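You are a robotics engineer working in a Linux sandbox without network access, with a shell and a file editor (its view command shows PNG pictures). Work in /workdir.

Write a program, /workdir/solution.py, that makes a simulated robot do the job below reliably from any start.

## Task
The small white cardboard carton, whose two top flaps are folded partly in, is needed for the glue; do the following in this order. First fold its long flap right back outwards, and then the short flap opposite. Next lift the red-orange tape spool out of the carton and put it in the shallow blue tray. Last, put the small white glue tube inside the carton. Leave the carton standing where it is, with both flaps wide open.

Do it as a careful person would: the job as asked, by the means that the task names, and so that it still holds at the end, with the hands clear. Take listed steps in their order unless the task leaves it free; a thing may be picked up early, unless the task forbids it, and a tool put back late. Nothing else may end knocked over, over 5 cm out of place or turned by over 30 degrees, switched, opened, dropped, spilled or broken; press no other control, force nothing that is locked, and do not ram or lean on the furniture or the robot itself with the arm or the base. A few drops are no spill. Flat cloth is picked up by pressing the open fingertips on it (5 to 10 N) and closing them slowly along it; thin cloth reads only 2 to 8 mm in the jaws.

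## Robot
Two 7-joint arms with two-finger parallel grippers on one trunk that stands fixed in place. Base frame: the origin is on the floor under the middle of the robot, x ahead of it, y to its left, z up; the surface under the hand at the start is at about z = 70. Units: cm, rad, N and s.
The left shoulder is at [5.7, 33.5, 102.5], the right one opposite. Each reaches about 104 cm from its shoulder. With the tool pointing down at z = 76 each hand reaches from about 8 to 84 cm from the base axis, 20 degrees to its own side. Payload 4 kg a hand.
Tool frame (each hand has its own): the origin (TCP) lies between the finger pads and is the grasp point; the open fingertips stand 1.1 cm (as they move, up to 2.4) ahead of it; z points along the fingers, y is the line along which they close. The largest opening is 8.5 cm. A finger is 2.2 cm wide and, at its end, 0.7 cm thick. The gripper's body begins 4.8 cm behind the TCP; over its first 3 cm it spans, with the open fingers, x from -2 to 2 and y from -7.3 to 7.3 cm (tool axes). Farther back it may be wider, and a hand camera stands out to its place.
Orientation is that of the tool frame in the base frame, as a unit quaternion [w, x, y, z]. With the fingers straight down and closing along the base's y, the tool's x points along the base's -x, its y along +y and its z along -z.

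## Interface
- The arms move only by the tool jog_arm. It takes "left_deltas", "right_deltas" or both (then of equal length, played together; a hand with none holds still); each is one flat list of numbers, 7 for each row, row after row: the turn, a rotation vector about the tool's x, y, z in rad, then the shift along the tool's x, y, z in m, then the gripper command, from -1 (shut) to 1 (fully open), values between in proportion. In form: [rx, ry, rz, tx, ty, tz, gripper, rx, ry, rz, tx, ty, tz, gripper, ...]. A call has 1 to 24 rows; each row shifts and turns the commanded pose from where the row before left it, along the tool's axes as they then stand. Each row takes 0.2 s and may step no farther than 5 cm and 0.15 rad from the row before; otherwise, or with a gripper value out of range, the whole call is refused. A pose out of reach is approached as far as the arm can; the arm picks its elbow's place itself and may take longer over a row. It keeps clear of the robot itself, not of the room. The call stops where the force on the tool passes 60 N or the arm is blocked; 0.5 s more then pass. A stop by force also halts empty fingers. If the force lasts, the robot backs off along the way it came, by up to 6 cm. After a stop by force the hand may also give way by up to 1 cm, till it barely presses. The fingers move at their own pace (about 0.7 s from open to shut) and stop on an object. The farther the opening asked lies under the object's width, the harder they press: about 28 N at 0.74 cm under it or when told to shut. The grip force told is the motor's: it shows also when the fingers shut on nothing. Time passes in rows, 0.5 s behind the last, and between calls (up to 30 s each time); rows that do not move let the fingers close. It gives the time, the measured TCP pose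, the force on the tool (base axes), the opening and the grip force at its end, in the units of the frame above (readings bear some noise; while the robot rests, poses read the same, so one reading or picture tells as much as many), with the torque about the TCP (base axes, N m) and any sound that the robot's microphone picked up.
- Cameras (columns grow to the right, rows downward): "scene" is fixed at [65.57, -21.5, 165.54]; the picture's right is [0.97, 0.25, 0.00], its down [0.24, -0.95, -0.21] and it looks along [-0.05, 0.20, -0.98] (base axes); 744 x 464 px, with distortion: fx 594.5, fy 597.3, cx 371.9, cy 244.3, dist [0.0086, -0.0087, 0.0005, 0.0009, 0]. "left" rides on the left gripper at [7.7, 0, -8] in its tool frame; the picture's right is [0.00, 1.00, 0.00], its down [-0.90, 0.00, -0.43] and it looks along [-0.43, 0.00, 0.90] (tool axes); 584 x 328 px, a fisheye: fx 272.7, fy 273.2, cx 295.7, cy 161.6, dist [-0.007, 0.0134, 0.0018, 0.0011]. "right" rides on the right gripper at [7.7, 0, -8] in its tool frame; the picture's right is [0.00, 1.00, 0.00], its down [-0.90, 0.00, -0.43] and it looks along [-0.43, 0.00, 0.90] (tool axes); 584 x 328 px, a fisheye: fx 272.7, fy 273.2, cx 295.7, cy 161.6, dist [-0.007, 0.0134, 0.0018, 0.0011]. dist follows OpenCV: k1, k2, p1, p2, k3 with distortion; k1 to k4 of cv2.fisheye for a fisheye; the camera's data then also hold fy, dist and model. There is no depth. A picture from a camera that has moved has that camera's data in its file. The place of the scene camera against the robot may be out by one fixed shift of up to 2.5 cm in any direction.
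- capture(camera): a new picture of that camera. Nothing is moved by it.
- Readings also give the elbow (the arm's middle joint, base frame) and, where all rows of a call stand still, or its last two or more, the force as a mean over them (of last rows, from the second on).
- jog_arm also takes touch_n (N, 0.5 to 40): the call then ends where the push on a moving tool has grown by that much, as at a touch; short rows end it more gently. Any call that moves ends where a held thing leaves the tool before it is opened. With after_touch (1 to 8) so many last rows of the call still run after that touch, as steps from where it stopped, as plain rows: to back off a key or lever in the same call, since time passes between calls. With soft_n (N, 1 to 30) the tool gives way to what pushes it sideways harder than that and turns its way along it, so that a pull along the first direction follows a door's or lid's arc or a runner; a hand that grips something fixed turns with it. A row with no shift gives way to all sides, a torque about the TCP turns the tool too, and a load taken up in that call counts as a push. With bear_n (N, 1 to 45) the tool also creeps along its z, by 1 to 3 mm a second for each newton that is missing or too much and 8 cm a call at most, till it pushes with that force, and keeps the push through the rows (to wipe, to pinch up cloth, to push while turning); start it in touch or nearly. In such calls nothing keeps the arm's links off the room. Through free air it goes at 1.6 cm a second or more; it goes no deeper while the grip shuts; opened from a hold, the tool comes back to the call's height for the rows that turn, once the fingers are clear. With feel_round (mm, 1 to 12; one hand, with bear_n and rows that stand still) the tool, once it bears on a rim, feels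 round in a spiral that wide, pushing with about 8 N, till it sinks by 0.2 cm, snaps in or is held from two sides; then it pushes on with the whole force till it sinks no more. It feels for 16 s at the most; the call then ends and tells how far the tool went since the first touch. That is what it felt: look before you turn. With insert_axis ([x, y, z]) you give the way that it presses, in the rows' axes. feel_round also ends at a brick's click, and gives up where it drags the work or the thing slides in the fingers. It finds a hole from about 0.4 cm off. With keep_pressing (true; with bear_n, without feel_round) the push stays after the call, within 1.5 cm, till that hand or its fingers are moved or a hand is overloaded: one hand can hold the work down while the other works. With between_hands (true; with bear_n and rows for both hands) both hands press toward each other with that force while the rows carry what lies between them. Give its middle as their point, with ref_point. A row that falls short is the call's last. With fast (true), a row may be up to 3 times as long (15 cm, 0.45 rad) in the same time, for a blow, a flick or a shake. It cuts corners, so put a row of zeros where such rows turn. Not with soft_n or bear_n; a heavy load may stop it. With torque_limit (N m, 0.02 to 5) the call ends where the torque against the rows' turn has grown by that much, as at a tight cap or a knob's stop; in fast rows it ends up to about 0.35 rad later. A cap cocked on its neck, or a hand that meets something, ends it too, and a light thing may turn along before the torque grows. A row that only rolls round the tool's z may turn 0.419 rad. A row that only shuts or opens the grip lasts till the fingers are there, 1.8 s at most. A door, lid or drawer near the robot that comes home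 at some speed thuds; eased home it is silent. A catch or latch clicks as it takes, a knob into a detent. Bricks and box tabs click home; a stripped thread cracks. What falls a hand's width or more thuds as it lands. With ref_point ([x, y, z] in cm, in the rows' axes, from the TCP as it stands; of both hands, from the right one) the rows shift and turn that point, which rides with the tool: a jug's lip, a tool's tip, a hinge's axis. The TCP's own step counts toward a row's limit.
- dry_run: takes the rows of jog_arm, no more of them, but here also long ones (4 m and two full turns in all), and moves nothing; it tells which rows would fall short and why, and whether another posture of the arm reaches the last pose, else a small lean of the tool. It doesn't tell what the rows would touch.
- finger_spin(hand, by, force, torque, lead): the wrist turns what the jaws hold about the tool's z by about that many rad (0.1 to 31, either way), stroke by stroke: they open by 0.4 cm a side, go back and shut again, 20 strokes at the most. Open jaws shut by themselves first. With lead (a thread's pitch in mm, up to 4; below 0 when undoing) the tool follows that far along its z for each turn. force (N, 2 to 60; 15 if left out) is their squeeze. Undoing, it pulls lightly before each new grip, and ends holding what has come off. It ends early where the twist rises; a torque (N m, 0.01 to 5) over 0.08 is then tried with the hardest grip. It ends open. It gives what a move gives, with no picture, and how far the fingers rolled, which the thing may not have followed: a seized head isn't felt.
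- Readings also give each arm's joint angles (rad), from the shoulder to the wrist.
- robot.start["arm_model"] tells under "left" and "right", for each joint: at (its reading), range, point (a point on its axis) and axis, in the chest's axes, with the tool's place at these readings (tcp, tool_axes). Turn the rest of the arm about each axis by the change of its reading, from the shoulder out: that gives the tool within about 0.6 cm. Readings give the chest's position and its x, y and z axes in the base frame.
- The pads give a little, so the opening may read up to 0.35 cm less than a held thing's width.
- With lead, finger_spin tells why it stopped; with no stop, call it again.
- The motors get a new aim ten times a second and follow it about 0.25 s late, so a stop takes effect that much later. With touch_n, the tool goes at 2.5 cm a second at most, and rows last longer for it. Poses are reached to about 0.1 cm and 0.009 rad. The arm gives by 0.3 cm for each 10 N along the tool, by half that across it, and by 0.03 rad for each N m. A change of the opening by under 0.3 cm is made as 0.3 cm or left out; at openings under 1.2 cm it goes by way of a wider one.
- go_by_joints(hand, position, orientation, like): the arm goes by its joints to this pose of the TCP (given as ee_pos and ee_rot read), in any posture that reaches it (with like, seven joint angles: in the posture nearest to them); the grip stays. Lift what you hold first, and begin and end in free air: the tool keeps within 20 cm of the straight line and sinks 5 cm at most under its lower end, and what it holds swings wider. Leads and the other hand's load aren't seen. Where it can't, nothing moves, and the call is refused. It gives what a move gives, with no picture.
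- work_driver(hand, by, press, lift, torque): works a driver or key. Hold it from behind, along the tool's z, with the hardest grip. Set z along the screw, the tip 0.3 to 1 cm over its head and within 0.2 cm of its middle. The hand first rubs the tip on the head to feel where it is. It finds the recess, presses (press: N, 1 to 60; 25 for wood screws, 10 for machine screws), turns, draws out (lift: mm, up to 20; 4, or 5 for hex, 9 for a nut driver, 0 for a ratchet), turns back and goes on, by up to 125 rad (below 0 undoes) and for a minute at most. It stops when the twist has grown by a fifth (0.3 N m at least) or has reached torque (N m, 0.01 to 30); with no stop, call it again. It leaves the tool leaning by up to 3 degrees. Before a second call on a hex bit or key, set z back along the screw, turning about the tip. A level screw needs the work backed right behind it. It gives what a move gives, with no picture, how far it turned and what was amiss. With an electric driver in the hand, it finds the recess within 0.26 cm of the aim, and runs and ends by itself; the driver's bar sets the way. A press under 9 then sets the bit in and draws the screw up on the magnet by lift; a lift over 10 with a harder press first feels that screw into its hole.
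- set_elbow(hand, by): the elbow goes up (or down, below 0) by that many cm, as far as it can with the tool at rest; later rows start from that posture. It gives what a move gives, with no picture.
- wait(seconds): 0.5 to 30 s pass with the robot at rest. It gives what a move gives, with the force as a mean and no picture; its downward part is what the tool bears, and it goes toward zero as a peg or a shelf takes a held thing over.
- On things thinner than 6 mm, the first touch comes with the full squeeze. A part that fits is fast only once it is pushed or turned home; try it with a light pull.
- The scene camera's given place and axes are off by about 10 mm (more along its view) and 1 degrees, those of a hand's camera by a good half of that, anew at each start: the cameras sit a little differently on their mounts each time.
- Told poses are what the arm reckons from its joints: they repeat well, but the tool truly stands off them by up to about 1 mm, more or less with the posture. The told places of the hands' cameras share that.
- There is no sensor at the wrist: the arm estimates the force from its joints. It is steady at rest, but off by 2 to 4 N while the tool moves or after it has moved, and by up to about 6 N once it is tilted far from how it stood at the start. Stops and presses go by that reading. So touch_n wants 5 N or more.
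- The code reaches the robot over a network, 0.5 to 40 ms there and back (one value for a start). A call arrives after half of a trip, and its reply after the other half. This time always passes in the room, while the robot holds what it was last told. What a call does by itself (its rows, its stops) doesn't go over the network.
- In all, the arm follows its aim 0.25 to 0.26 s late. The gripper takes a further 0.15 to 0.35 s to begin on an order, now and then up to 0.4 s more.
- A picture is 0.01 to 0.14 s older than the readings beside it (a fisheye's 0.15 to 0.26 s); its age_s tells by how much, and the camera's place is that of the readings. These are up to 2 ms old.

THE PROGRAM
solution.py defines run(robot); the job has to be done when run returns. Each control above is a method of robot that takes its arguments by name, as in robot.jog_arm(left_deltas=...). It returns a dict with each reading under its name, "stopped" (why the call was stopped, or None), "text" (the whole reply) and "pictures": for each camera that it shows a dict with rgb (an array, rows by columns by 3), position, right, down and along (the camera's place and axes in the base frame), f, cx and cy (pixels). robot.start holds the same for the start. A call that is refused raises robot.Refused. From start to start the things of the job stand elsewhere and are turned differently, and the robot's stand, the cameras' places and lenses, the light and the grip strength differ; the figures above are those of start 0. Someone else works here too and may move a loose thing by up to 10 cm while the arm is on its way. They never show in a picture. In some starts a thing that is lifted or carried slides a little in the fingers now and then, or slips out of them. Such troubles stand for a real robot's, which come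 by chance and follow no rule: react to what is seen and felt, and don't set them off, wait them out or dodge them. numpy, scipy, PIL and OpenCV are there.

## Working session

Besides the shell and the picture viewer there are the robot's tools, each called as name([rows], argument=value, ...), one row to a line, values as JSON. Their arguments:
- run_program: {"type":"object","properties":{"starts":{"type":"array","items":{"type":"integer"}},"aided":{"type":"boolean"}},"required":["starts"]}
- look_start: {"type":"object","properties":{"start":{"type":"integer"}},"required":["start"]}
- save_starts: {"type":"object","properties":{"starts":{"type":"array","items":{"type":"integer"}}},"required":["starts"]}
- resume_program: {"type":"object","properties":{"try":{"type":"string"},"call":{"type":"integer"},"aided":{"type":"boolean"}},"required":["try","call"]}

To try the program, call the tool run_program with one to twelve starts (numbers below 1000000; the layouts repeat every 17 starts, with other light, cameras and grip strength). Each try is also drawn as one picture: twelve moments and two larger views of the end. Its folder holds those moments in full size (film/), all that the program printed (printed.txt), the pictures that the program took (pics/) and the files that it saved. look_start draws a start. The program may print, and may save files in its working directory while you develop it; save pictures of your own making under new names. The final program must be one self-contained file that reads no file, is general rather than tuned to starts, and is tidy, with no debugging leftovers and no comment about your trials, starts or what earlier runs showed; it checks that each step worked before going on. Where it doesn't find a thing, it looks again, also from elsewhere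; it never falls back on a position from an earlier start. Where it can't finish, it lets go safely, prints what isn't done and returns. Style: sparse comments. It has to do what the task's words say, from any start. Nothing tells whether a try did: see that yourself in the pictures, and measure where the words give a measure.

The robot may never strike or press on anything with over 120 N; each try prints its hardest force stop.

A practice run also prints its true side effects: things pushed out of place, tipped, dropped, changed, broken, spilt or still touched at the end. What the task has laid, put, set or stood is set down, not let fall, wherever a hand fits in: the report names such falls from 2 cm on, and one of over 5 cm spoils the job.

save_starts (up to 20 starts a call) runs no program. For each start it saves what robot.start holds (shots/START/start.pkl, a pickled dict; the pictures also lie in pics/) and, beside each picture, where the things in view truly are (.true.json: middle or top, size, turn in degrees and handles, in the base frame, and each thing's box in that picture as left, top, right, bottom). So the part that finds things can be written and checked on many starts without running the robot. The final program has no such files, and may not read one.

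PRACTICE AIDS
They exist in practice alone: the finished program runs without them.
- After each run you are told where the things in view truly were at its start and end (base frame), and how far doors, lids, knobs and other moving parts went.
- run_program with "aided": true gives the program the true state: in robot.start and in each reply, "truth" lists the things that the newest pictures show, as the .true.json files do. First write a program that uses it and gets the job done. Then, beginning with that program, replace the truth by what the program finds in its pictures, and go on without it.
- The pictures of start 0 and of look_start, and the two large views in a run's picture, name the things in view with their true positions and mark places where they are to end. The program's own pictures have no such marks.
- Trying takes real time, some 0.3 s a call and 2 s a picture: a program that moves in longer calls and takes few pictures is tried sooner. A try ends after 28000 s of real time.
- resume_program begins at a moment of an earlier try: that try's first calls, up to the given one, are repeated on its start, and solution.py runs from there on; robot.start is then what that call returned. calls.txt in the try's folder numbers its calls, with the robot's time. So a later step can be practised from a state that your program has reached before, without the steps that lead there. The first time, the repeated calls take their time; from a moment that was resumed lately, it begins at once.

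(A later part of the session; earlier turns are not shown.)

run_program(starts=[260101,260102,260103,260104,260105,260106,260107,260108,260109,260110,260111,260112])

```text
start 260101: the program ran to its end; ended at 138 s after 85 calls; force stops 0; side effects: none; picture: runs/050_start260101/film.png
truly, at the start (base frame, cm): white box lid middle [78.0, 5.7, 76.8], turned to 125.0 degrees (shut 175.0, open 0.0); white box flap middle [78.0, 3.6, 75.9], turned to -125.0 degrees (shut -170.0, open 0.0); orange tape spool middle [78.0, 5.0, 71.4], turned -90.0 degrees; board tray top [62.6, -37.2, 70.2], turned -67.0 degrees; white glue tube middle [68.4, 20.6, 70.5], turned 166.0 degrees; white card box middle [78.0, 5.0, 72.1], turned 0.0 degrees
truly, at the end (base frame, cm): white box lid middle [78.0, 10.7, 74.3], turned to 3.3 degrees (shut 175.0, open 0.0); white box flap middle [78.1, 0.5, 74.3], turned to -3.2 degrees (shut -170.0, open 0.0); orange tape spool middle [61.6, -34.4, 71.5], turned -51.0 degrees; board tray top [62.6, -37.2, 70.2], turned -67.0 degrees; white glue tube middle [78.1, 4.9, 70.6], turned 179.0 degrees; white card box middle [78.0, 5.0, 72.1], turned 0.0 degrees; blue board tray middle [62.6, -37.2, 71.2], turned -67.0 degrees; grey scrap tray middle [61.3, -60.2, 71.2], turned -90.0 degrees; steel alcohol dish middle [73.2, -55.2, 71.6], turned -90.0 degrees
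truly, parts that move: white box lid turns from 175 (shut) to 0 (open) degrees: 125 at the start, 3.3 to 125 on the way, 3.3 at the end; white box flap turns from -170 (shut) to 0 (open) degrees: -125 at the start, -125 to -3.2 on the way, -3.2 at the end; pliers handle turns from 0 (shut) to 38 (open) degrees: 0 at the start, 0 to 0 on the way, 0 at the end
The job is done.

start 260102: the program ran to its end; ended at 127 s after 84 calls; force stops 0; side effects: none; picture: runs/050_start260102/film.png
truly, at the start (base frame, cm): white box lid middle [73.0, -4.3, 76.8], turned to 125.0 degrees (shut 175.0, open 0.0); white box flap middle [73.0, -6.4, 75.9], turned to -125.0 degrees (shut -170.0, open 0.0); orange tape spool middle [73.0, -5.0, 71.4], turned -90.0 degrees; board tray top [73.2, -33.8, 70.2], turned 113.0 degrees; white glue tube middle [57.3, 21.2, 70.5], turned -19.0 degrees; white card box middle [73.0, -5.0, 72.1], turned 0.0 degrees; blue board tray middle [73.2, -33.8, 71.2], turned 113.0 degrees
truly, at the end (base frame, cm): white box lid middle [73.0, 0.6, 74.3], turned to 2.0 degrees (shut 175.0, open 0.0); white box flap middle [73.1, -9.5, 74.2], turned to -1.3 degrees (shut -170.0, open 0.0); orange tape spool middle [73.1, -34.1, 71.5], turned -90.0 degrees; board tray top [73.2, -33.8, 70.2], turned 113.0 degrees; white glue tube middle [73.0, -5.2, 70.6], turned -1.0 degrees; white card box middle [73.1, -5.0, 72.1], turned 0.0 degrees; grey scrap tray middle [56.3, -70.2, 71.2], turned -90.0 degrees; blue board tray middle [73.2, -33.8, 71.2], turned 113.0 degrees; steel alcohol dish middle [68.2, -65.2, 71.6], turned -90.0 degrees
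truly, parts that move: white box lid turns from 175 (shut) to 0 (open) degrees: 125 at the start, 2 to 125 on the way, 2 at the end; white box flap turns from -170 (shut) to 0 (open) degrees: -125 at the start, -125 to -1.3 on the way, -1.3 at the end; pliers handle turns from 0 (shut) to 38 (open) degrees: 0 at the start, 0 to 0 on the way, 0 at the end; foil tape tail turns from 0 (shut) to 100 (open) degrees: -0.2 at the start, -0.2 to -0.2 on the way, -0.2 at the end; foil tape tail turns from 0 (shut) to 100 (open) degrees: -0.2 at the start, -0.2 to -0.2 on the way, -0.2 at the end; foil tape tail turns from 0 (shut) to 100 (open) degrees: 0.2 at the start, 0.2 to 0.2 on the way, 0.2 at the end; curved tweezers arm turns from 0 (shut) to 4 (open) degrees: -0 at the start, -0 to -0 on the way, -0 at the end
The job is done.

start 260103: the program ran to its end; ended at 148 s after 92 calls; force stops 0; side effects: none; picture: runs/050_start260103/film.png
truly, at the start (base frame, cm): white box lid middle [73.0, 0.7, 76.8], turned to 125.0 degrees (shut 175.0, open 0.0); white box flap middle [73.0, -1.4, 75.9], turned to -125.0 degrees (shut -170.0, open 0.0); orange tape spool middle [73.0, 0.0, 71.4], turned -90.0 degrees; board tray top [70.4, -19.2, 70.2], turned -171.0 degrees; white glue tube middle [73.1, 27.2, 70.5], turned 59.0 degrees; white card box middle [73.0, 0.0, 72.1], turned 0.0 degrees; blue board tray middle [70.4, -19.2, 71.2], turned -171.0 degrees; empty red can middle [81.6, 45.4, 76.8], turned -132.0 degrees; narrow charger lead tip middle [84.3, -44.3, 70.3], turned 179.0 degrees; steel alcohol dish middle [68.2, -60.2, 71.6], turned -90.0 degrees
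truly, at the end (base frame, cm): white box lid middle [73.1, 5.5, 74.3], turned to 2.4 degrees (shut 175.0, open 0.0); white box flap middle [73.1, -4.7, 74.2], turned to -1.5 degrees (shut -170.0, open 0.0); orange tape spool middle [70.4, -19.2, 71.5], turned -171.0 degrees; board tray top [70.4, -19.2, 70.2], turned -171.0 degrees; white glue tube middle [73.1, -0.2, 70.6], turned -1.0 degrees; white card box middle [73.1, -0.2, 72.1], turned 0.0 degrees; grey scrap tray middle [56.3, -65.2, 71.2], turned -90.0 degrees; steel alcohol dish middle [68.2, -60.2, 71.6], turned -90.0 degrees
truly, parts that move: white box lid turns from 175 (shut) to 0 (open) degrees: 125 at the start, 2.4 to 125 on the way, 2.4 at the end; white box flap turns from -170 (shut) to 0 (open) degrees: -125 at the start, -125 to -1.5 on the way, -1.5 at the end; pliers handle turns from 0 (shut) to 38 (open) degrees: 0 at the start, 0 to 0 on the way, 0 at the end; foil tape tail turns from 0 (shut) to 100 (open) degrees: -0.2 at the start, -0.2 to -0.2 on the way, -0.2 at the end; foil tape tail turns from 0 (shut) to 100 (open) degrees: -0.2 at the start, -0.2 to -0.2 on the way, -0.2 at the end; foil tape tail turns from 0 (shut) to 100 (open) degrees: 0.2 at the start, 0.2 to 0.2 on the way, 0.2 at the end; curved tweezers arm turns from 0 (shut) to 4 (open) degrees: -0 at the start, -0 to -0 on the way, -0 at the end; straight tweezers arm turns from 0 (shut) to 4 (open) degrees: -0 at the start, -0 to -0 on the way, -0 at the end
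The job is done.

start 260104: the program ran to its end; ended at 177 s after 117 calls; force stops 0; side effects: none; picture: runs/050_start260104/film.png
truly, at the start (base frame, cm): white box lid middle [73.0, 0.7, 76.8], turned to 125.0 degrees (shut 175.0, open 0.0); white box flap middle [73.0, -1.4, 75.9], turned to -125.0 degrees (shut -170.0, open 0.0); orange tape spool middle [73.0, 0.0, 71.4], turned -90.0 degrees; board tray top [58.5, -13.9, 70.2], turned 175.0 degrees; white glue tube middle [57.9, 40.6, 70.5], turned 124.0 degrees; white card box middle [73.0, 0.0, 72.1], turned 0.0 degrees; blue board tray middle [58.5, -13.9, 71.2], turned 175.0 degrees
truly, at the end (base frame, cm): white box lid middle [73.2, 5.4, 74.3], turned to 2.5 degrees (shut 175.0, open 0.0); white box flap middle [73.2, -4.7, 74.2], turned to -1.7 degrees (shut -170.0, open 0.0); orange tape spool middle [58.4, -13.5, 71.5], turned -77.0 degrees; board tray top [58.5, -13.9, 70.2], turned 175.0 degrees; white glue tube middle [73.3, -0.3, 70.6], turned 180.0 degrees; white card box middle [73.2, -0.2, 72.1], turned 0.0 degrees; grey scrap tray middle [56.3, -65.2, 71.2], turned -90.0 degrees; steel alcohol dish middle [68.2, -60.2, 71.6], turned -90.0 degrees; blue board tray middle [58.5, -13.9, 71.2], turned 175.0 degrees
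truly, parts that move: white box lid turns from 175 (shut) to 0 (open) degrees: 125 at the start, 2.5 to 125 on the way, 2.5 at the end; white box flap turns from -170 (shut) to 0 (open) degrees: -125 at the start, -125 to -1.7 on the way, -1.7 at the end; pliers handle turns from 0 (shut) to 38 (open) degrees: 0 at the start, 0 to 0 on the way, 0 at the end; curved tweezers arm turns from 0 (shut) to 4 (open) degrees: -0 at the start, -0 to -0 on the way, -0 at the end
The job is done.

start 260105: the program ran to its end; ended at 139 s after 88 calls; force stops 0; side effects: none; picture: runs/050_start260105/film.png
truly, at the start (base frame, cm): white box lid middle [73.0, 5.7, 76.8], turned to 125.0 degrees (shut 175.0, open 0.0); white box flap middle [73.0, 3.6, 75.9], turned to -125.0 degrees (shut -170.0, open 0.0); orange tape spool middle [73.0, 5.0, 71.4], turned -90.0 degrees; board tray top [74.2, -18.8, 70.2], turned 60.0 degrees; white glue tube middle [60.6, 45.8, 70.5], turned -52.0 degrees; white card box middle [73.0, 5.0, 72.1], turned 0.0 degrees; blue board tray middle [74.2, -18.8, 71.2], turned 60.0 degrees
truly, at the end (base frame, cm): white box lid middle [73.1, 10.6, 74.3], turned to 2.9 degrees (shut 175.0, open 0.0); white box flap middle [73.1, 0.4, 74.2], turned to -1.0 degrees (shut -170.0, open 0.0); orange tape spool middle [74.5, -19.1, 71.5], turned -169.0 degrees; board tray top [74.2, -18.8, 70.2], turned 60.0 degrees; white glue tube middle [73.0, 5.0, 70.6], turned 0.0 degrees; white card box middle [73.1, 4.9, 72.1], turned 0.0 degrees; grey scrap tray middle [56.3, -60.2, 71.2], turned -90.0 degrees; steel alcohol dish middle [68.2, -55.2, 71.6], turned -90.0 degrees; sponge middle [68.0, -65.8, 71.6]
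truly, parts that move: white box lid turns from 175 (shut) to 0 (open) degrees: 125 at the start, 2.9 to 125 on the way, 2.9 at the end; white box flap turns from -170 (shut) to 0 (open) degrees: -125 at the start, -125 to -1 on the way, -1 at the end; pliers handle turns from 0 (shut) to 38 (open) degrees: 0 at the start, 0 to 0 on the way, 0 at the end; foil tape tail turns from 0 (shut) to 100 (open) degrees: -0.2 at the start, -0.2 to -0.2 on the way, -0.2 at the end; foil tape tail turns from 0 (shut) to 100 (open) degrees: -0.2 at the start, -0.2 to -0.2 on the way, -0.2 at the end; foil tape tail turns from 0 (shut) to 100 (open) degrees: 0.2 at the start, 0.2 to 0.2 on the way, 0.2 at the end; curved tweezers arm turns from 0 (shut) to 4 (open) degrees: -0 at the start, -0 to -0 on the way, -0 at the end
The job is done.

start 260106: the program ran to its end; ended at 133 s after 87 calls; force stops 0; side effects: none; picture: runs/050_start260106/film.png
truly, at the start (base frame, cm): white box lid middle [73.0, -4.3, 76.8], turned to 125.0 degrees (shut 175.0, open 0.0); white box flap middle [73.0, -6.4, 75.9], turned to -125.0 degrees (shut -170.0, open 0.0); orange tape spool middle [73.0, -5.0, 71.4], turned -90.0 degrees; board tray top [62.8, -38.5, 70.2], turned 17.0 degrees; white glue tube middle [59.0, 12.3, 70.5], turned 14.0 degrees; white card box middle [73.0, -5.0, 72.1], turned 0.0 degrees; blue board tray middle [62.8, -38.5, 71.2], turned 17.0 degrees; empty red can middle [81.6, 40.4, 76.8], turned -132.0 degrees
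truly, at the end (base frame, cm): white box lid middle [73.0, 0.6, 74.2], turned to 0.4 degrees (shut 175.0, open 0.0); white box flap middle [73.0, -9.6, 74.2], turned to -1.5 degrees (shut -170.0, open 0.0); orange tape spool middle [63.0, -38.6, 71.5], turned -90.0 degrees; board tray top [62.8, -38.5, 70.2], turned 17.0 degrees; white glue tube middle [72.9, -5.0, 70.6], turned -1.0 degrees; white card box middle [73.0, -5.1, 72.1], turned 0.0 degrees; blue board tray middle [62.8, -38.5, 71.2], turned 17.0 degrees; grey scrap tray middle [56.3, -70.2, 71.2], turned -90.0 degrees; steel alcohol dish middle [68.2, -65.2, 71.6], turned -90.0 degrees
truly, parts that move: white box lid turns from 175 (shut) to 0 (open) degrees: 125 at the start, 0.4 to 125 on the way, 0.4 at the end; white box flap turns from -170 (shut) to 0 (open) degrees: -125 at the start, -125 to -1.5 on the way, -1.5 at the end; pliers handle turns from 0 (shut) to 38 (open) degrees: 0 at the start, 0 to 0 on the way, 0 at the end; near board catch slides from 0 (shut) to 1 (open) mm: -0 at the start, -0 to -0 on the way, -0 at the end; curved tweezers arm turns from 0 (shut) to 4 (open) degrees: -0 at the start, -0 to -0 on the way, -0 at the end
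The job is done.

start 260107: the program ran to its end; ended at 139 s after 89 calls; force stops 0; side effects: none; picture: runs/050_start260107/film.png
truly, at the start (base frame, cm): white box lid middle [73.0, 5.7, 76.8], turned to 125.0 degrees (shut 175.0, open 0.0); white box flap middle [73.0, 3.6, 75.9], turned to -125.0 degrees (shut -170.0, open 0.0); orange tape spool middle [73.0, 5.0, 71.4], turned -90.0 degrees; board tray top [65.6, -12.0, 70.2], turned 95.0 degrees; white glue tube middle [66.1, 6.1, 70.5], turned 74.0 degrees; white card box middle [73.0, 5.0, 72.1], turned 0.0 degrees; blue board tray middle [65.6, -12.0, 71.2], turned 95.0 degrees
truly, at the end (base frame, cm): white box lid middle [73.0, 10.6, 74.3], turned to 3.0 degrees (shut 175.0, open 0.0); white box flap middle [73.0, 0.4, 74.2], turned to -2.8 degrees (shut -170.0, open 0.0); orange tape spool middle [65.4, -12.1, 71.5], turned -160.0 degrees; board tray top [65.6, -12.0, 70.2], turned 95.0 degrees; white glue tube middle [73.1, 4.8, 70.6], turned -179.0 degrees; white card box middle [73.0, 4.9, 72.1], turned 0.0 degrees; grey scrap tray middle [56.3, -60.2, 71.2], turned -90.0 degrees; steel alcohol dish middle [68.2, -55.2, 71.6], turned -90.0 degrees; sponge middle [68.0, -65.8, 71.6]
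truly, parts that move: white box lid turns from 175 (shut) to 0 (open) degrees: 125 at the start, 3 to 125 on the way, 3 at the end; white box flap turns from -170 (shut) to 0 (open) degrees: -125 at the start, -125 to -2.8 on the way, -2.8 at the end; pliers handle turns from 0 (shut) to 38 (open) degrees: 0 at the start, 0 to 0 on the way, 0 at the end; curved tweezers arm turns from 0 (shut) to 4 (open) degrees: -0 at the start, -0 to -0 on the way, -0 at the end
The job is done.

start 260108: the program ran to its end; ended at 132 s after 87 calls; force stops 0; side effects: none; picture: runs/050_start260108/film.png
truly, at the start (base frame, cm): white box lid middle [68.0, 0.7, 76.8], turned to 125.0 degrees (shut 175.0, open 0.0); white box flap middle [68.0, -1.4, 75.9], turned to -125.0 degrees (shut -170.0, open 0.0); orange tape spool middle [68.0, 0.0, 71.4], turned -90.0 degrees; board tray top [69.2, -30.8, 70.2], turned 153.0 degrees; white glue tube middle [52.0, 22.7, 70.5], turned -29.0 degrees; white card box middle [68.0, 0.0, 72.1], turned 0.0 degrees; blue board tray middle [69.2, -30.8, 71.2], turned 153.0 degrees; empty red can middle [76.6, 45.4, 76.8], turned -132.0 degrees
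truly, at the end (base frame, cm): white box lid middle [68.1, 5.6, 74.3], turned to 2.7 degrees (shut 175.0, open 0.0); white box flap middle [68.1, -4.6, 74.2], turned to -2.8 degrees (shut -170.0, open 0.0); orange tape spool middle [69.0, -31.0, 71.5], turned -90.0 degrees; board tray top [69.2, -30.8, 70.2], turned 153.0 degrees; white glue tube middle [68.0, -0.1, 70.6], turned 2.0 degrees; white card box middle [68.1, 0.0, 72.1], turned 0.0 degrees; grey scrap tray middle [51.3, -65.2, 71.2], turned -90.0 degrees; steel alcohol dish middle [63.2, -60.2, 71.6], turned -90.0 degrees; blue board tray middle [69.2, -30.8, 71.2], turned 153.0 degrees; empty red can middle [76.6, 45.4, 76.8], turned -132.0 degrees; sponge middle [63.0, -70.8, 71.6]
truly, parts that move: white box lid turns from 175 (shut) to 0 (open) degrees: 125 at the start, 2.7 to 125 on the way, 2.7 at the end; white box flap turns from -170 (shut) to 0 (open) degrees: -125 at the start, -125 to -2.8 on the way, -2.8 at the end; pliers handle turns from 0 (shut) to 38 (open) degrees: 0 at the start, 0 to 0 on the way, 0 at the end; foil tape tail turns from 0 (shut) to 100 (open) degrees: -0.2 at the start, -0.2 to -0.2 on the way, -0.2 at the end; foil tape tail turns from 0 (shut) to 100 (open) degrees: -0.2 at the start, -0.2 to -0.2 on the way, -0.2 at the end; foil tape tail turns from 0 (shut) to 100 (open) degrees: 0.2 at the start, 0.2 to 0.2 on the way, 0.2 at the end; curved tweezers arm turns from 0 (shut) to 4 (open) degrees: -0 at the start, -0 to -0 on the way, -0 at the end
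The job is done.

start 260109: the program ran to its end; ended at 166 s after 115 calls; force stops 0; side effects: none; picture: runs/050_start260109/film.png
truly, at the start (base frame, cm): white box lid middle [68.0, -4.3, 76.8], turned to 125.0 degrees (shut 175.0, open 0.0); white box flap middle [68.0, -6.4, 75.9], turned to -125.0 degrees (shut -170.0, open 0.0); orange tape spool middle [68.0, -5.0, 71.4], turned -90.0 degrees; board tray top [52.5, -31.1, 70.2], turned 122.0 degrees; white glue tube middle [49.8, 25.6, 70.5], turned -15.0 degrees; white card box middle [68.0, -5.0, 72.1], turned 0.0 degrees; blue board tray middle [52.5, -31.1, 71.2], turned 122.0 degrees; empty red can middle [76.6, 40.4, 76.8], turned -132.0 degrees; white backlight panel middle [86.7, 27.6, 71.3], turned -128.0 degrees; small ivory phone shell middle [87.9, 25.1, 70.9], turned -95.0 degrees
truly, at the end (base frame, cm): white box lid middle [68.0, 0.6, 74.2], turned to 0.9 degrees (shut 175.0, open 0.0); white box flap middle [68.1, -9.6, 74.2], turned to -0.4 degrees (shut -170.0, open 0.0); orange tape spool middle [53.0, -31.1, 71.5], turned -91.0 degrees; board tray top [52.5, -31.1, 70.2], turned 122.0 degrees; white glue tube middle [68.0, -5.0, 70.6], turned 0.0 degrees; white card box middle [68.1, -5.1, 72.1], turned 1.0 degrees; blue board tray middle [52.5, -31.1, 71.2], turned 122.0 degrees; grey scrap tray middle [51.3, -70.2, 71.2], turned -90.0 degrees; empty red can middle [76.6, 40.4, 76.8], turned -132.0 degrees; steel alcohol dish middle [63.2, -65.2, 71.6], turned -90.0 degrees
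truly, parts that move: white box lid turns from 175 (shut) to 0 (open) degrees: 125 at the start, 0.9 to 125 on the way, 0.9 at the end; white box flap turns from -170 (shut) to 0 (open) degrees: -125 at the start, -125 to -0.4 on the way, -0.4 at the end
The job is done.

start 260110: the program ran to its end; ended at 191 s after 130 calls; force stops 0; side effects: none; picture: runs/050_start260110/film.png
truly, at the start (base frame, cm): white box lid middle [73.0, 0.7, 76.8], turned to 125.0 degrees (shut 175.0, open 0.0); white box flap middle [73.0, -1.4, 75.9], turned to -125.0 degrees (shut -170.0, open 0.0); orange tape spool middle [73.0, 0.0, 71.4], turned -90.0 degrees; board tray top [65.7, -31.3, 70.2], turned 131.0 degrees; white glue tube middle [62.5, 6.4, 70.5], turned -134.0 degrees; white card box middle [73.0, 0.0, 72.1], turned 0.0 degrees; blue board tray middle [65.7, -31.3, 71.2], turned 131.0 degrees
truly, at the end (base frame, cm): white box lid middle [73.0, 5.4, 74.2], turned to 1.4 degrees (shut 175.0, open 0.0); white box flap middle [73.0, -4.8, 74.2], turned to -2.4 degrees (shut -170.0, open 0.0); orange tape spool middle [65.5, -31.0, 71.5], turned 174.0 degrees; board tray top [65.7, -31.3, 70.2], turned 131.0 degrees; white glue tube middle [73.1, -0.3, 70.6], turned 180.0 degrees; white card box middle [73.0, -0.3, 72.1], turned 0.0 degrees; blue board tray middle [65.7, -31.3, 71.2], turned 131.0 degrees; grey scrap tray middle [56.3, -65.2, 71.2], turned -90.0 degrees; steel alcohol dish middle [68.2, -60.2, 71.6], turned -90.0 degrees
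truly, parts that move: white box lid turns from 175 (shut) to 0 (open) degrees: 125 at the start, 1.4 to 125 on the way, 1.4 at the end; white box flap turns from -170 (shut) to 0 (open) degrees: -125 at the start, -125 to -2.4 on the way, -2.4 at the end; pliers handle turns from 0 (shut) to 38 (open) degrees: 0 at the start, 0 to 0 on the way, 0 at the end
The job is done.

start 260111: the program ran to its end; ended at 129 s after 88 calls; force stops 0; side effects: none; picture: runs/050_start260111/film.png
truly, at the start (base frame, cm): white box lid middle [68.0, 0.7, 76.8], turned to 125.0 degrees (shut 175.0, open 0.0); white box flap middle [68.0, -1.4, 75.9], turned to -125.0 degrees (shut -170.0, open 0.0); orange tape spool middle [68.0, 0.0, 71.4], turned -90.0 degrees; board tray top [61.9, -19.1, 70.2], turned -63.0 degrees; white glue tube middle [67.2, 23.7, 70.5], turned -59.0 degrees; white card box middle [68.0, 0.0, 72.1], turned 0.0 degrees; blue board tray middle [61.9, -19.1, 71.2], turned -63.0 degrees; empty red can middle [76.6, 45.4, 76.8], turned -132.0 degrees
truly, at the end (base frame, cm): white box lid middle [68.0, 5.6, 74.1], turned to -0.0 degrees (shut 175.0, open 0.0); white box flap middle [68.0, -4.5, 74.2], turned to -2.5 degrees (shut -170.0, open 0.0); orange tape spool middle [62.0, -19.1, 71.5], turned -90.0 degrees; board tray top [61.9, -19.1, 70.2], turned -63.0 degrees; white glue tube middle [68.0, 0.1, 70.6], turned 0.0 degrees; white card box middle [68.0, 0.0, 72.1], turned 0.0 degrees; grey scrap tray middle [51.3, -65.2, 71.2], turned -90.0 degrees; steel alcohol dish middle [63.2, -60.2, 71.6], turned -90.0 degrees; blue board tray middle [61.9, -19.1, 71.2], turned -63.0 degrees; empty red can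 middle [76.6, 45.4, 76.8], turned -132.0 degrees
truly, parts that move: white box lid turns from 175 (shut) to 0 (open) degrees: 125 at the start, 0 to 125 on the way, -0 at the end; white box flap turns from -170 (shut) to 0 (open) degrees: -125 at the start, -125 to -2.5 on the way, -2.5 at the end; pliers handle turns from 0 (shut) to 38 (open) degrees: 0 at the start, 0 to 0 on the way, 0 at the end; foil tape tail turns from 0 (shut) to 100 (open) degrees: -0.2 at the start, -0.2 to -0.2 on the way, -0.2 at the end; foil tape tail turns from 0 (shut) to 100 (open) degrees: 0.2 at the start, 0.2 to 0.2 on the way, 0.2 at the end; foil tape tail turns from 0 (shut) to 100 (open) degrees: -0.2 at the start, -0.2 to -0.2 on the way, -0.2 at the end
The job is done.

start 260112: the program ran to its end; ended at 191 s after 125 calls; force stops 0; side effects: none; picture: runs/050_start260112/film.png
truly, at the start (base frame, cm): white box lid middle [73.0, -4.3, 76.8], turned to 125.0 degrees (shut 175.0, open 0.0); white box flap middle [73.0, -6.4, 75.9], turned to -125.0 degrees (shut -170.0, open 0.0); board tray top [61.7, -48.3, 70.2], turned -71.0 degrees; white glue tube middle [67.3, 7.0, 70.5], turned 15.0 degrees; white card box middle [73.0, -5.0, 72.1], turned 0.0 degrees; blue board tray middle [61.7, -48.3, 71.2], turned -71.0 degrees
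truly, at the end (base frame, cm): white box lid middle [73.0, 0.6, 74.3], turned to 2.0 degrees (shut 175.0, open 0.0); white box flap middle [73.1, -9.5, 74.2], turned to -2.9 degrees (shut -170.0, open 0.0); orange tape spool middle [62.1, -48.6, 71.5], turned -90.0 degrees; board tray top [61.7, -48.3, 70.2], turned -71.0 degrees; white glue tube middle [73.2, -5.6, 70.6], turned -1.0 degrees; white card box middle [73.1, -5.0, 72.1], turned 0.0 degrees; blue board tray middle [61.7, -48.3, 71.2], turned -71.0 degrees; grey scrap tray middle [56.3, -70.2, 71.2], turned -90.0 degrees; steel alcohol dish middle [68.2, -65.2, 71.6], turned -90.0 degrees
truly, parts that move: white box lid turns from 175 (shut) to 0 (open) degrees: 125 at the start, 2 to 125 on the way, 2 at the end; white box flap turns from -170 (shut) to 0 (open) degrees: -125 at the start, -125 to -2.9 on the way, -2.9 at the end; pliers handle turns from 0 (shut) to 38 (open) degrees: 0 at the start, 0 to 0 on the way, 0 at the end; foil tape tail turns from 0 (shut) to 100 (open) degrees: -0.2 at the start, -0.2 to -0.2 on the way, -0.2 at the end; foil tape tail turns from 0 (shut) to 100 (open) degrees: -0.2 at the start, -0.2 to -0.2 on the way, -0.2 at the end; foil tape tail turns from 0 (shut) to 100 (open) degrees: 0.2 at the start, 0.2 to 0.2 on the way, 0.2 at the end; curved tweezers arm turns from 0 (shut) to 4 (open) degrees: -0 at the start, -0 to -0 on the way, -0 at the end
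The job is done.
```

```bash
cd /workdir; cmp solution.py dev/solution_050.py && echo same; wc -l solution.py; ls runs | tail -15; for s in 260104 260109 260110 260112; do echo == $s; cat runs/050_start$s/printed.txt | tail -15; ls runs/050_start$s; done
```

```text
same
1271 solution.py
049_start91010
049_start91011
049_start91012
050_start260101
050_start260102
050_start260103
050_start260104
050_start260105
050_start260106
050_start260107
050_start260108
050_start260109
050_start260110
050_start260111
050_start260112
== 260104
The job is done.
calls.txt
film
film.png
pics
printed.txt
solution.py
== 260109
The job is done.
calls.txt
film
film.png
pics
printed.txt
solution.py
== 260110
The job is done.
calls.txt
film
film.png
pics
printed.txt
solution.py
== 260112
The job is done.
calls.txt
film
film.png
pics
printed.txt
solution.py
```

```bash
cd /workdir; for s in 260104 260109 260110 260112; do echo == $s; cut -c1-90 runs/050_start$s/calls.txt | awk '{printf "%s | ", $0} END{print ""}' | cut -c1-4200; done
```

```text
== 260104
1 5.4 s jog_arm | 2 6.1 s jog_arm | 3 7.1 s wait | 4 7.2 s capture | 5 12.7 s jog_arm | 6 13.4 s jog_arm | 7 14.4 s wait | 8 14.5 s capture | 9 20.1 s jog_arm | 10 21.8 s jog_arm | 11 22.9 s wait | 12 22.9 s capture | 13 27.5 s jog_arm | 14 28.5 s jog_arm | 15 29.5 s wait | 16 29.6 s capture | 17 32.0 s jog_arm | 18 36.1 s jog_arm | 19 37.2 s jog_arm | 20 38.4 s jog_arm | 21 39.5 s jog_arm | 22 40.2 s jog_arm | 23 41.3 s wait | 24 41.3 s capture | 25 43.1 s jog_arm | 26 44.1 s wait | 27 44.2 s capture | 28 47.9 s jog_arm | 29 52.1 s jog_arm | 30 53.2 s jog_arm | 31 54.6 s jog_arm | 32 55.6 s wait | 33 55.7 s capture | 34 57.3 s jog_arm | 35 58.4 s wait | 36 58.4 s capture | 37 60.7 s jog_arm | 38 61.9 s jog_arm | 39 62.8 s jog_arm | 40 63.8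 s jog_arm | 41 66.0 s jog_arm | 42 67.1 s jog_arm | 43 69.0 s jog_arm | 44 70.7 s jog_arm | 45 71.9 s jog_arm | 46 72.6 s jog_arm | 47 73.6 s jog_arm | 48 74.9 s jog_arm | 49 75.9 s wait | 50 75.9 s capture | 51 77.9 s jog_arm | 52 78.9 s wait | 53 79.0 s capture | 54 80.9 s jog_arm | 55 82.5 s jog_arm | 56 85.0 s jog_arm | 57 86.2 s jog_arm | 58 88.4 s jog_arm | 59 90.0 s jog_arm | 60 91.4 s jog_arm | 61 93.2 s jog_arm | 62 93.9 s jog_arm | 63 95.0 s jog_arm | 64 96.2 s jog_arm | 65 97.3 s wait | 66 97.3 s capture | 67 98.7 s jog_arm | 68 102.5 s jog_arm | 69 105.5 s jog_arm | 70 106.5 s jog_arm | 71 107.5 s wait | 72 107.5 s capture | 73 109.6 s jog_arm | 74 110.9 s jog_arm | 75 114.3 s jog_arm | 76 115.9 s jog_arm | 77 117.0 s jog_arm | 78 119.0 s jog_arm | 79 120.0 s wait | 80 120.0 s capture | 81 121.2 s jog_arm | 82 123.5 s jog_arm | 83 124.7 s jog_arm | 84 126.0 s jog_arm | 85 127.2 s jog_arm | 86 128.2 s wait | 87 128.3 s capture | 88 134.1 s jog_arm | 89 137.5 s jog_arm | 90 138.6 s wait | 91 138.6 s capture | 92 141.0 s jog_arm | 93 142.0 s wait | 94 142.1 s capture | 95 145.2 s jog_arm | 96 146.5 s jog_arm | 97 149.4 s jog_arm | 98 150.1 s jog_arm | 99 151.5 s jog_arm | 100 152.6 s jog_arm | 101 156.5 s jog_arm | 102 158.0 s jog_arm | 103 159.1 s wait | 104 159.1 s capture | 105 160.0 s jog_arm | 106 160.8 s jog_arm | 107 161.5 s jog_arm | 108 165.5 s jog_arm | 109 166.6 s jog_arm | 110 167.5 s jog_arm | 111 168.6 s jog_arm | 112 169.8 s jog_arm | 113 171.0 s jog_arm | 114 172.0 s wait | 115 172.1 s capture | 116 173.0 s jog_arm | 117 176.6 s jog_arm | 
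== 260109
1 5.4 s jog_arm | 2 6.2 s jog_arm | 3 7.2 s wait | 4 7.2 s capture | 5 12.8 s jog_arm | 6 13.5 s jog_arm | 7 14.5 s wait | 8 14.5 s capture | 9 19.8 s jog_arm | 10 21.5 s jog_arm | 11 22.5 s wait | 12 22.5 s capture | 13 26.5 s jog_arm | 14 27.4 s jog_arm | 15 28.4 s wait | 16 28.4 s capture | 17 30.6 s jog_arm | 18 34.7 s jog_arm | 19 35.8 s jog_arm | 20 37.6 s jog_arm | 21 38.6 s wait | 22 38.6 s capture | 23 40.6 s jog_arm | 24 41.6 s wait | 25 41.6 s capture | 26 44.5 s jog_arm | 27 48.6 s jog_arm | 28 49.9 s jog_arm | 29 51.3 s jog_arm | 30 52.3 s wait | 31 52.3 s capture | 32 53.7 s jog_arm | 33 54.7 s wait | 34 54.7 s capture | 35 56.9 s jog_arm | 36 58.0 s jog_arm | 37 58.7 s jog_arm | 38 59.4 s jog_arm | 39 61.5 s jog_arm | 40 62.6 s jog_arm | 41 64.5 s jog_arm | 42 66.2 s jog_arm | 43 67.5 s jog_arm | 44 68.2 s jog_arm | 45 69.8 s jog_arm | 46 71.1 s jog_arm | 47 72.1 s wait | 48 72.1 s capture | 49 73.7 s jog_arm | 50 74.7 s wait | 51 74.7 s capture | 52 76.7 s jog_arm | 53 78.6 s jog_arm | 54 79.3 s jog_arm | 55 81.4 s jog_arm | 56 82.3 s jog_arm | 57 83.7 s jog_arm | 58 85.4 s jog_arm | 59 86.7 s jog_arm | 60 88.1 s jog_arm | 61 89.1 s wait | 62 89.2 s capture | 63 90.8 s jog_arm | 64 91.8 s wait | 65 91.8 s capture | 66 93.6 s jog_arm | 67 94.7 s jog_arm | 68 95.4 s jog_arm | 69 96.1 s jog_arm | 70 98.2 s jog_arm | 71 99.1 s jog_arm | 72 101.3 s jog_arm | 73 103.0 s jog_arm | 74 104.1 s jog_arm | 75 105.6 s jog_arm | 76 106.4 s jog_arm | 77 109.3 s jog_arm | 78 110.2 s jog_arm | 79 111.2 s wait | 80 111.2 s capture | 81 112.3 s jog_arm | 82 114.4 s jog_arm | 83 115.5 s jog_arm | 84 117.6 s jog_arm | 85 118.8 s jog_arm | 86 119.8 s wait | 87 119.8 s capture | 88 125.7 s jog_arm | 89 127.2 s jog_arm | 90 130.0 s jog_arm | 91 131.0 s wait | 92 131.0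 s capture | 93 133.4 s jog_arm | 94 134.4 s wait | 95 134.4 s capture | 96 137.2 s jog_arm | 97 138.5 s jog_arm | 98 141.4 s jog_arm | 99 142.1 s jog_arm | 100 143.2 s jog_arm | 101 144.4 s jog_arm | 102 147.6 s jog_arm | 103 149.0 s jog_arm | 104 150.0 s wait | 105 150.0 s capture | 106 154.2 s jog_arm | 107 155.3 s jog_arm | 108 156.3 s jog_arm | 109 157.4 s jog_arm | 110 158.5 s jog_arm | 111 159.7 s jog_arm | 112 160.7 s wait | 113 160.7 s capture | 114 162.0 s jog_arm | 115 165.6 s jog_arm | 
== 260110
1 5.4 s jog_arm | 2 6.1 s jog_arm | 3 7.1 s wait | 4 7.1 s capture | 5 12.6 s jog_arm | 6 13.3 s jog_arm | 7 14.3 s wait | 8 14.3 s capture | 9 19.6 s jog_arm | 10 22.0 s jog_arm | 11 23.0 s wait | 12 23.1 s capture | 13 28.1 s jog_arm | 14 28.8 s jog_arm | 15 29.9 s wait | 16 29.9 s capture | 17 32.8 s jog_arm | 18 36.9 s jog_arm | 19 38.1 s jog_arm | 20 39.5 s jog_arm | 21 40.6 s jog_arm | 22 42.2 s jog_arm | 23 43.2 s wait | 24 43.2 s capture | 25 45.6 s jog_arm | 26 46.7 s wait | 27 46.7 s capture | 28 49.4 s jog_arm | 29 53.5 s jog_arm | 30 55.4 s jog_arm | 31 56.3 s jog_arm | 32 57.3 s wait | 33 57.4 s capture | 34 59.1 s jog_arm | 35 60.1 s wait | 36 60.1 s capture | 37 62.4 s jog_arm | 38 63.6 s jog_arm | 39 64.5 s jog_arm | 40 65.4 s jog_arm | 41 67.8 s jog_arm | 42 69.1 s jog_arm | 43 71.2 s jog_arm | 44 74.1 s jog_arm | 45 75.6 s jog_arm | 46 76.3 s jog_arm | 47 77.2 s jog_arm | 48 78.6 s jog_arm | 49 79.7 s wait | 50 79.7 s capture | 51 81.5 s jog_arm | 52 82.6 s wait | 53 82.6 s capture | 54 84.5 s jog_arm | 55 85.8 s jog_arm | 56 87.9 s jog_arm | 57 89.0 s jog_arm | 58 91.1 s jog_arm | 59 92.2 s jog_arm | 60 93.5 s jog_arm | 61 94.3 s jog_arm | 62 95.2 s jog_arm | 63 96.5 s jog_arm | 64 97.5 s wait | 65 97.5 s capture | 66 99.8 s jog_arm | 67 100.8 s wait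 | 68 100.8 s capture | 69 102.7 s jog_arm | 70 103.8 s jog_arm | 71 105.5 s jog_arm | 72 107.2 s jog_arm | 73 108.0 s jog_arm | 74 108.9 s jog_arm | 75 110.3 s jog_arm | 76 111.3 s wait | 77 111.4 s capture | 78 113.5 s jog_arm | 79 114.5 s wait | 80 114.5 s capture | 81 116.6 s jog_arm | 82 117.9 s jog_arm | 83 120.0 s jog_arm | 84 120.9 s jog_arm | 85 122.8 s jog_arm | 86 124.1 s jog_arm | 87 125.3 s jog_arm | 88 126.9 s jog_arm | 89 127.6 s jog_arm | 90 128.9 s jog_arm | 91 132.2 s jog_arm | 92 133.0 s jog_arm | 93 134.0 s wait | 94 134.0 s capture | 95 135.1 s jog_arm | 96 137.3 s jog_arm | 97 138.4 s jog_arm | 98 139.7 s jog_arm | 99 141.0 s jog_arm | 100 142.0 s wait | 101 142.0 s capture | 102 147.6 s jog_arm | 103 150.7 s jog_arm | 104 155.0 s jog_arm | 105 156.0 s wait | 106 156.1 s capture | 107 158.5 s jog_arm | 108 159.5 s wait | 109 159.6 s capture | 110 163.2 s jog_arm | 111 164.5 s jog_arm | 112 167.4 s jog_arm | 113 168.2 s jog_arm | 114 169.3 s jog_arm | 115 170.4 s jog_arm | 116 172.3 s jog_arm | 117 173.8 s jog_arm | 118 174.8 s wait | 119 174.8 s capture | 120 175.6 s jog_arm | 121 179.5 s jog_arm | 122 180.6 s jog_arm | 123 181.5 s jog_arm | 124 182.6 s jog_arm | 125 183.9 s jog_arm | 126 185.3 s jog_arm | 127 186.3 s wait | 128 186.3 s capture | 129 187.5 s jog_arm | 130 191.0 s jog_arm | 
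== 260112
1 5.4 s jog_arm | 2 6.1 s jog_arm | 3 7.1 s wait | 4 7.1 s capture | 5 12.7 s jog_arm | 6 13.4 s jog_arm | 7 14.4 s wait | 8 14.4 s capture | 9 19.7 s jog_arm | 10 21.2 s jog_arm | 11 22.3 s wait | 12 22.3 s capture | 13 26.6 s jog_arm | 14 27.7 s jog_arm | 15 28.7 s wait | 16 28.7 s capture | 17 30.9 s jog_arm | 18 35.0 s jog_arm | 19 36.3 s jog_arm | 20 37.7 s jog_arm | 21 38.7 s wait | 22 38.8 s capture | 23 40.5 s jog_arm | 24 41.5 s wait | 25 41.5 s capture | 26 43.5 s jog_arm | 27 47.6 s jog_arm | 28 48.8 s jog_arm | 29 50.2 s jog_arm | 30 51.2 s wait | 31 51.2 s capture | 32 52.6 s jog_arm | 33 53.6 s wait | 34 53.6 s capture | 35 55.9 s jog_arm | 36 57.1 s jog_arm | 37 59.3 s jog_arm | 38 60.4 s jog_arm | 39 62.3 s jog_arm | 40 63.4 s jog_arm | 41 64.5 s jog_arm | 42 66.1 s jog_arm | 43 66.8 s jog_arm | 44 71.0 s jog_arm | 45 71.9 s jog_arm | 46 72.9 s wait | 47 72.9 s capture | 48 74.1 s jog_arm | 49 76.4 s jog_arm | 50 77.5 s jog_arm | 51 78.9 s jog_arm | 52 80.1 s jog_arm | 53 81.1 s wait | 54 81.1 s capture | 55 87.1 s jog_arm | 56 89.0 s jog_arm | 57 92.8 s jog_arm | 58 93.8 s wait | 59 93.8 s capture | 60 96.3 s jog_arm | 61 97.3 s wait | 62 97.3 s capture | 63 100.5 s jog_arm | 64 101.8 s jog_arm | 65 102.5 s jog_arm | 66 103.2 s jog_arm | 67 106.2 s jog_arm | 68 106.9 s jog_arm | 69 108.0 s jog_arm | 70 109.1 s jog_arm | 71 110.6 s jog_arm | 72 112.1 s jog_arm | 73 113.1 s wait | 74 113.1 s capture | 75 115.7 s jog_arm | 76 116.7 s wait | 77 116.8 s capture | 78 119.6 s jog_arm | 79 121.0 s jog_arm | 80 123.9 s jog_arm | 81 124.6 s jog_arm | 82 125.7 s jog_arm | 83 127.0 s jog_arm | 84 128.8 s jog_arm | 85 130.4 s jog_arm | 86 131.6 s jog_arm | 87 132.3 s jog_arm | 88 133.2 s jog_arm | 89 134.2 s jog_arm | 90 138.0 s jog_arm | 91 141.2 s jog_arm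 | 92 142.2 s jog_arm | 93 143.2 s wait | 94 143.2 s capture | 95 145.0 s jog_arm | 96 146.0 s wait | 97 146.0 s capture | 98 150.7 s jog_arm | 99 151.7 s jog_arm | 100 152.8 s wait | 101 152.8 s capture | 102 156.8 s jog_arm | 103 158.1 s jog_arm | 104 161.0 s jog_arm | 105 161.7 s jog_arm | 106 163.0 s jog_arm | 107 164.2 s jog_arm | 108 167.9 s jog_arm | 109 169.0 s jog_arm | 110 170.4 s jog_arm | 111 171.4 s wait | 112 171.5 s capture | 113 173.0 s jog_arm | 114 173.9 s jog_arm | 115 175.3 s jog_arm | 116 179.5 s jog_arm | 117 180.6 s jog_arm | 118 181.5 s jog_arm | 119 182.6 s jog_arm | 120 183.7 s jog_arm | 121 185.2 s jog_arm | 122 186.2 s wait | 123 186.2 s capture | 124 187.0 s jog_arm | 125 191.0 s jog_arm | 
```

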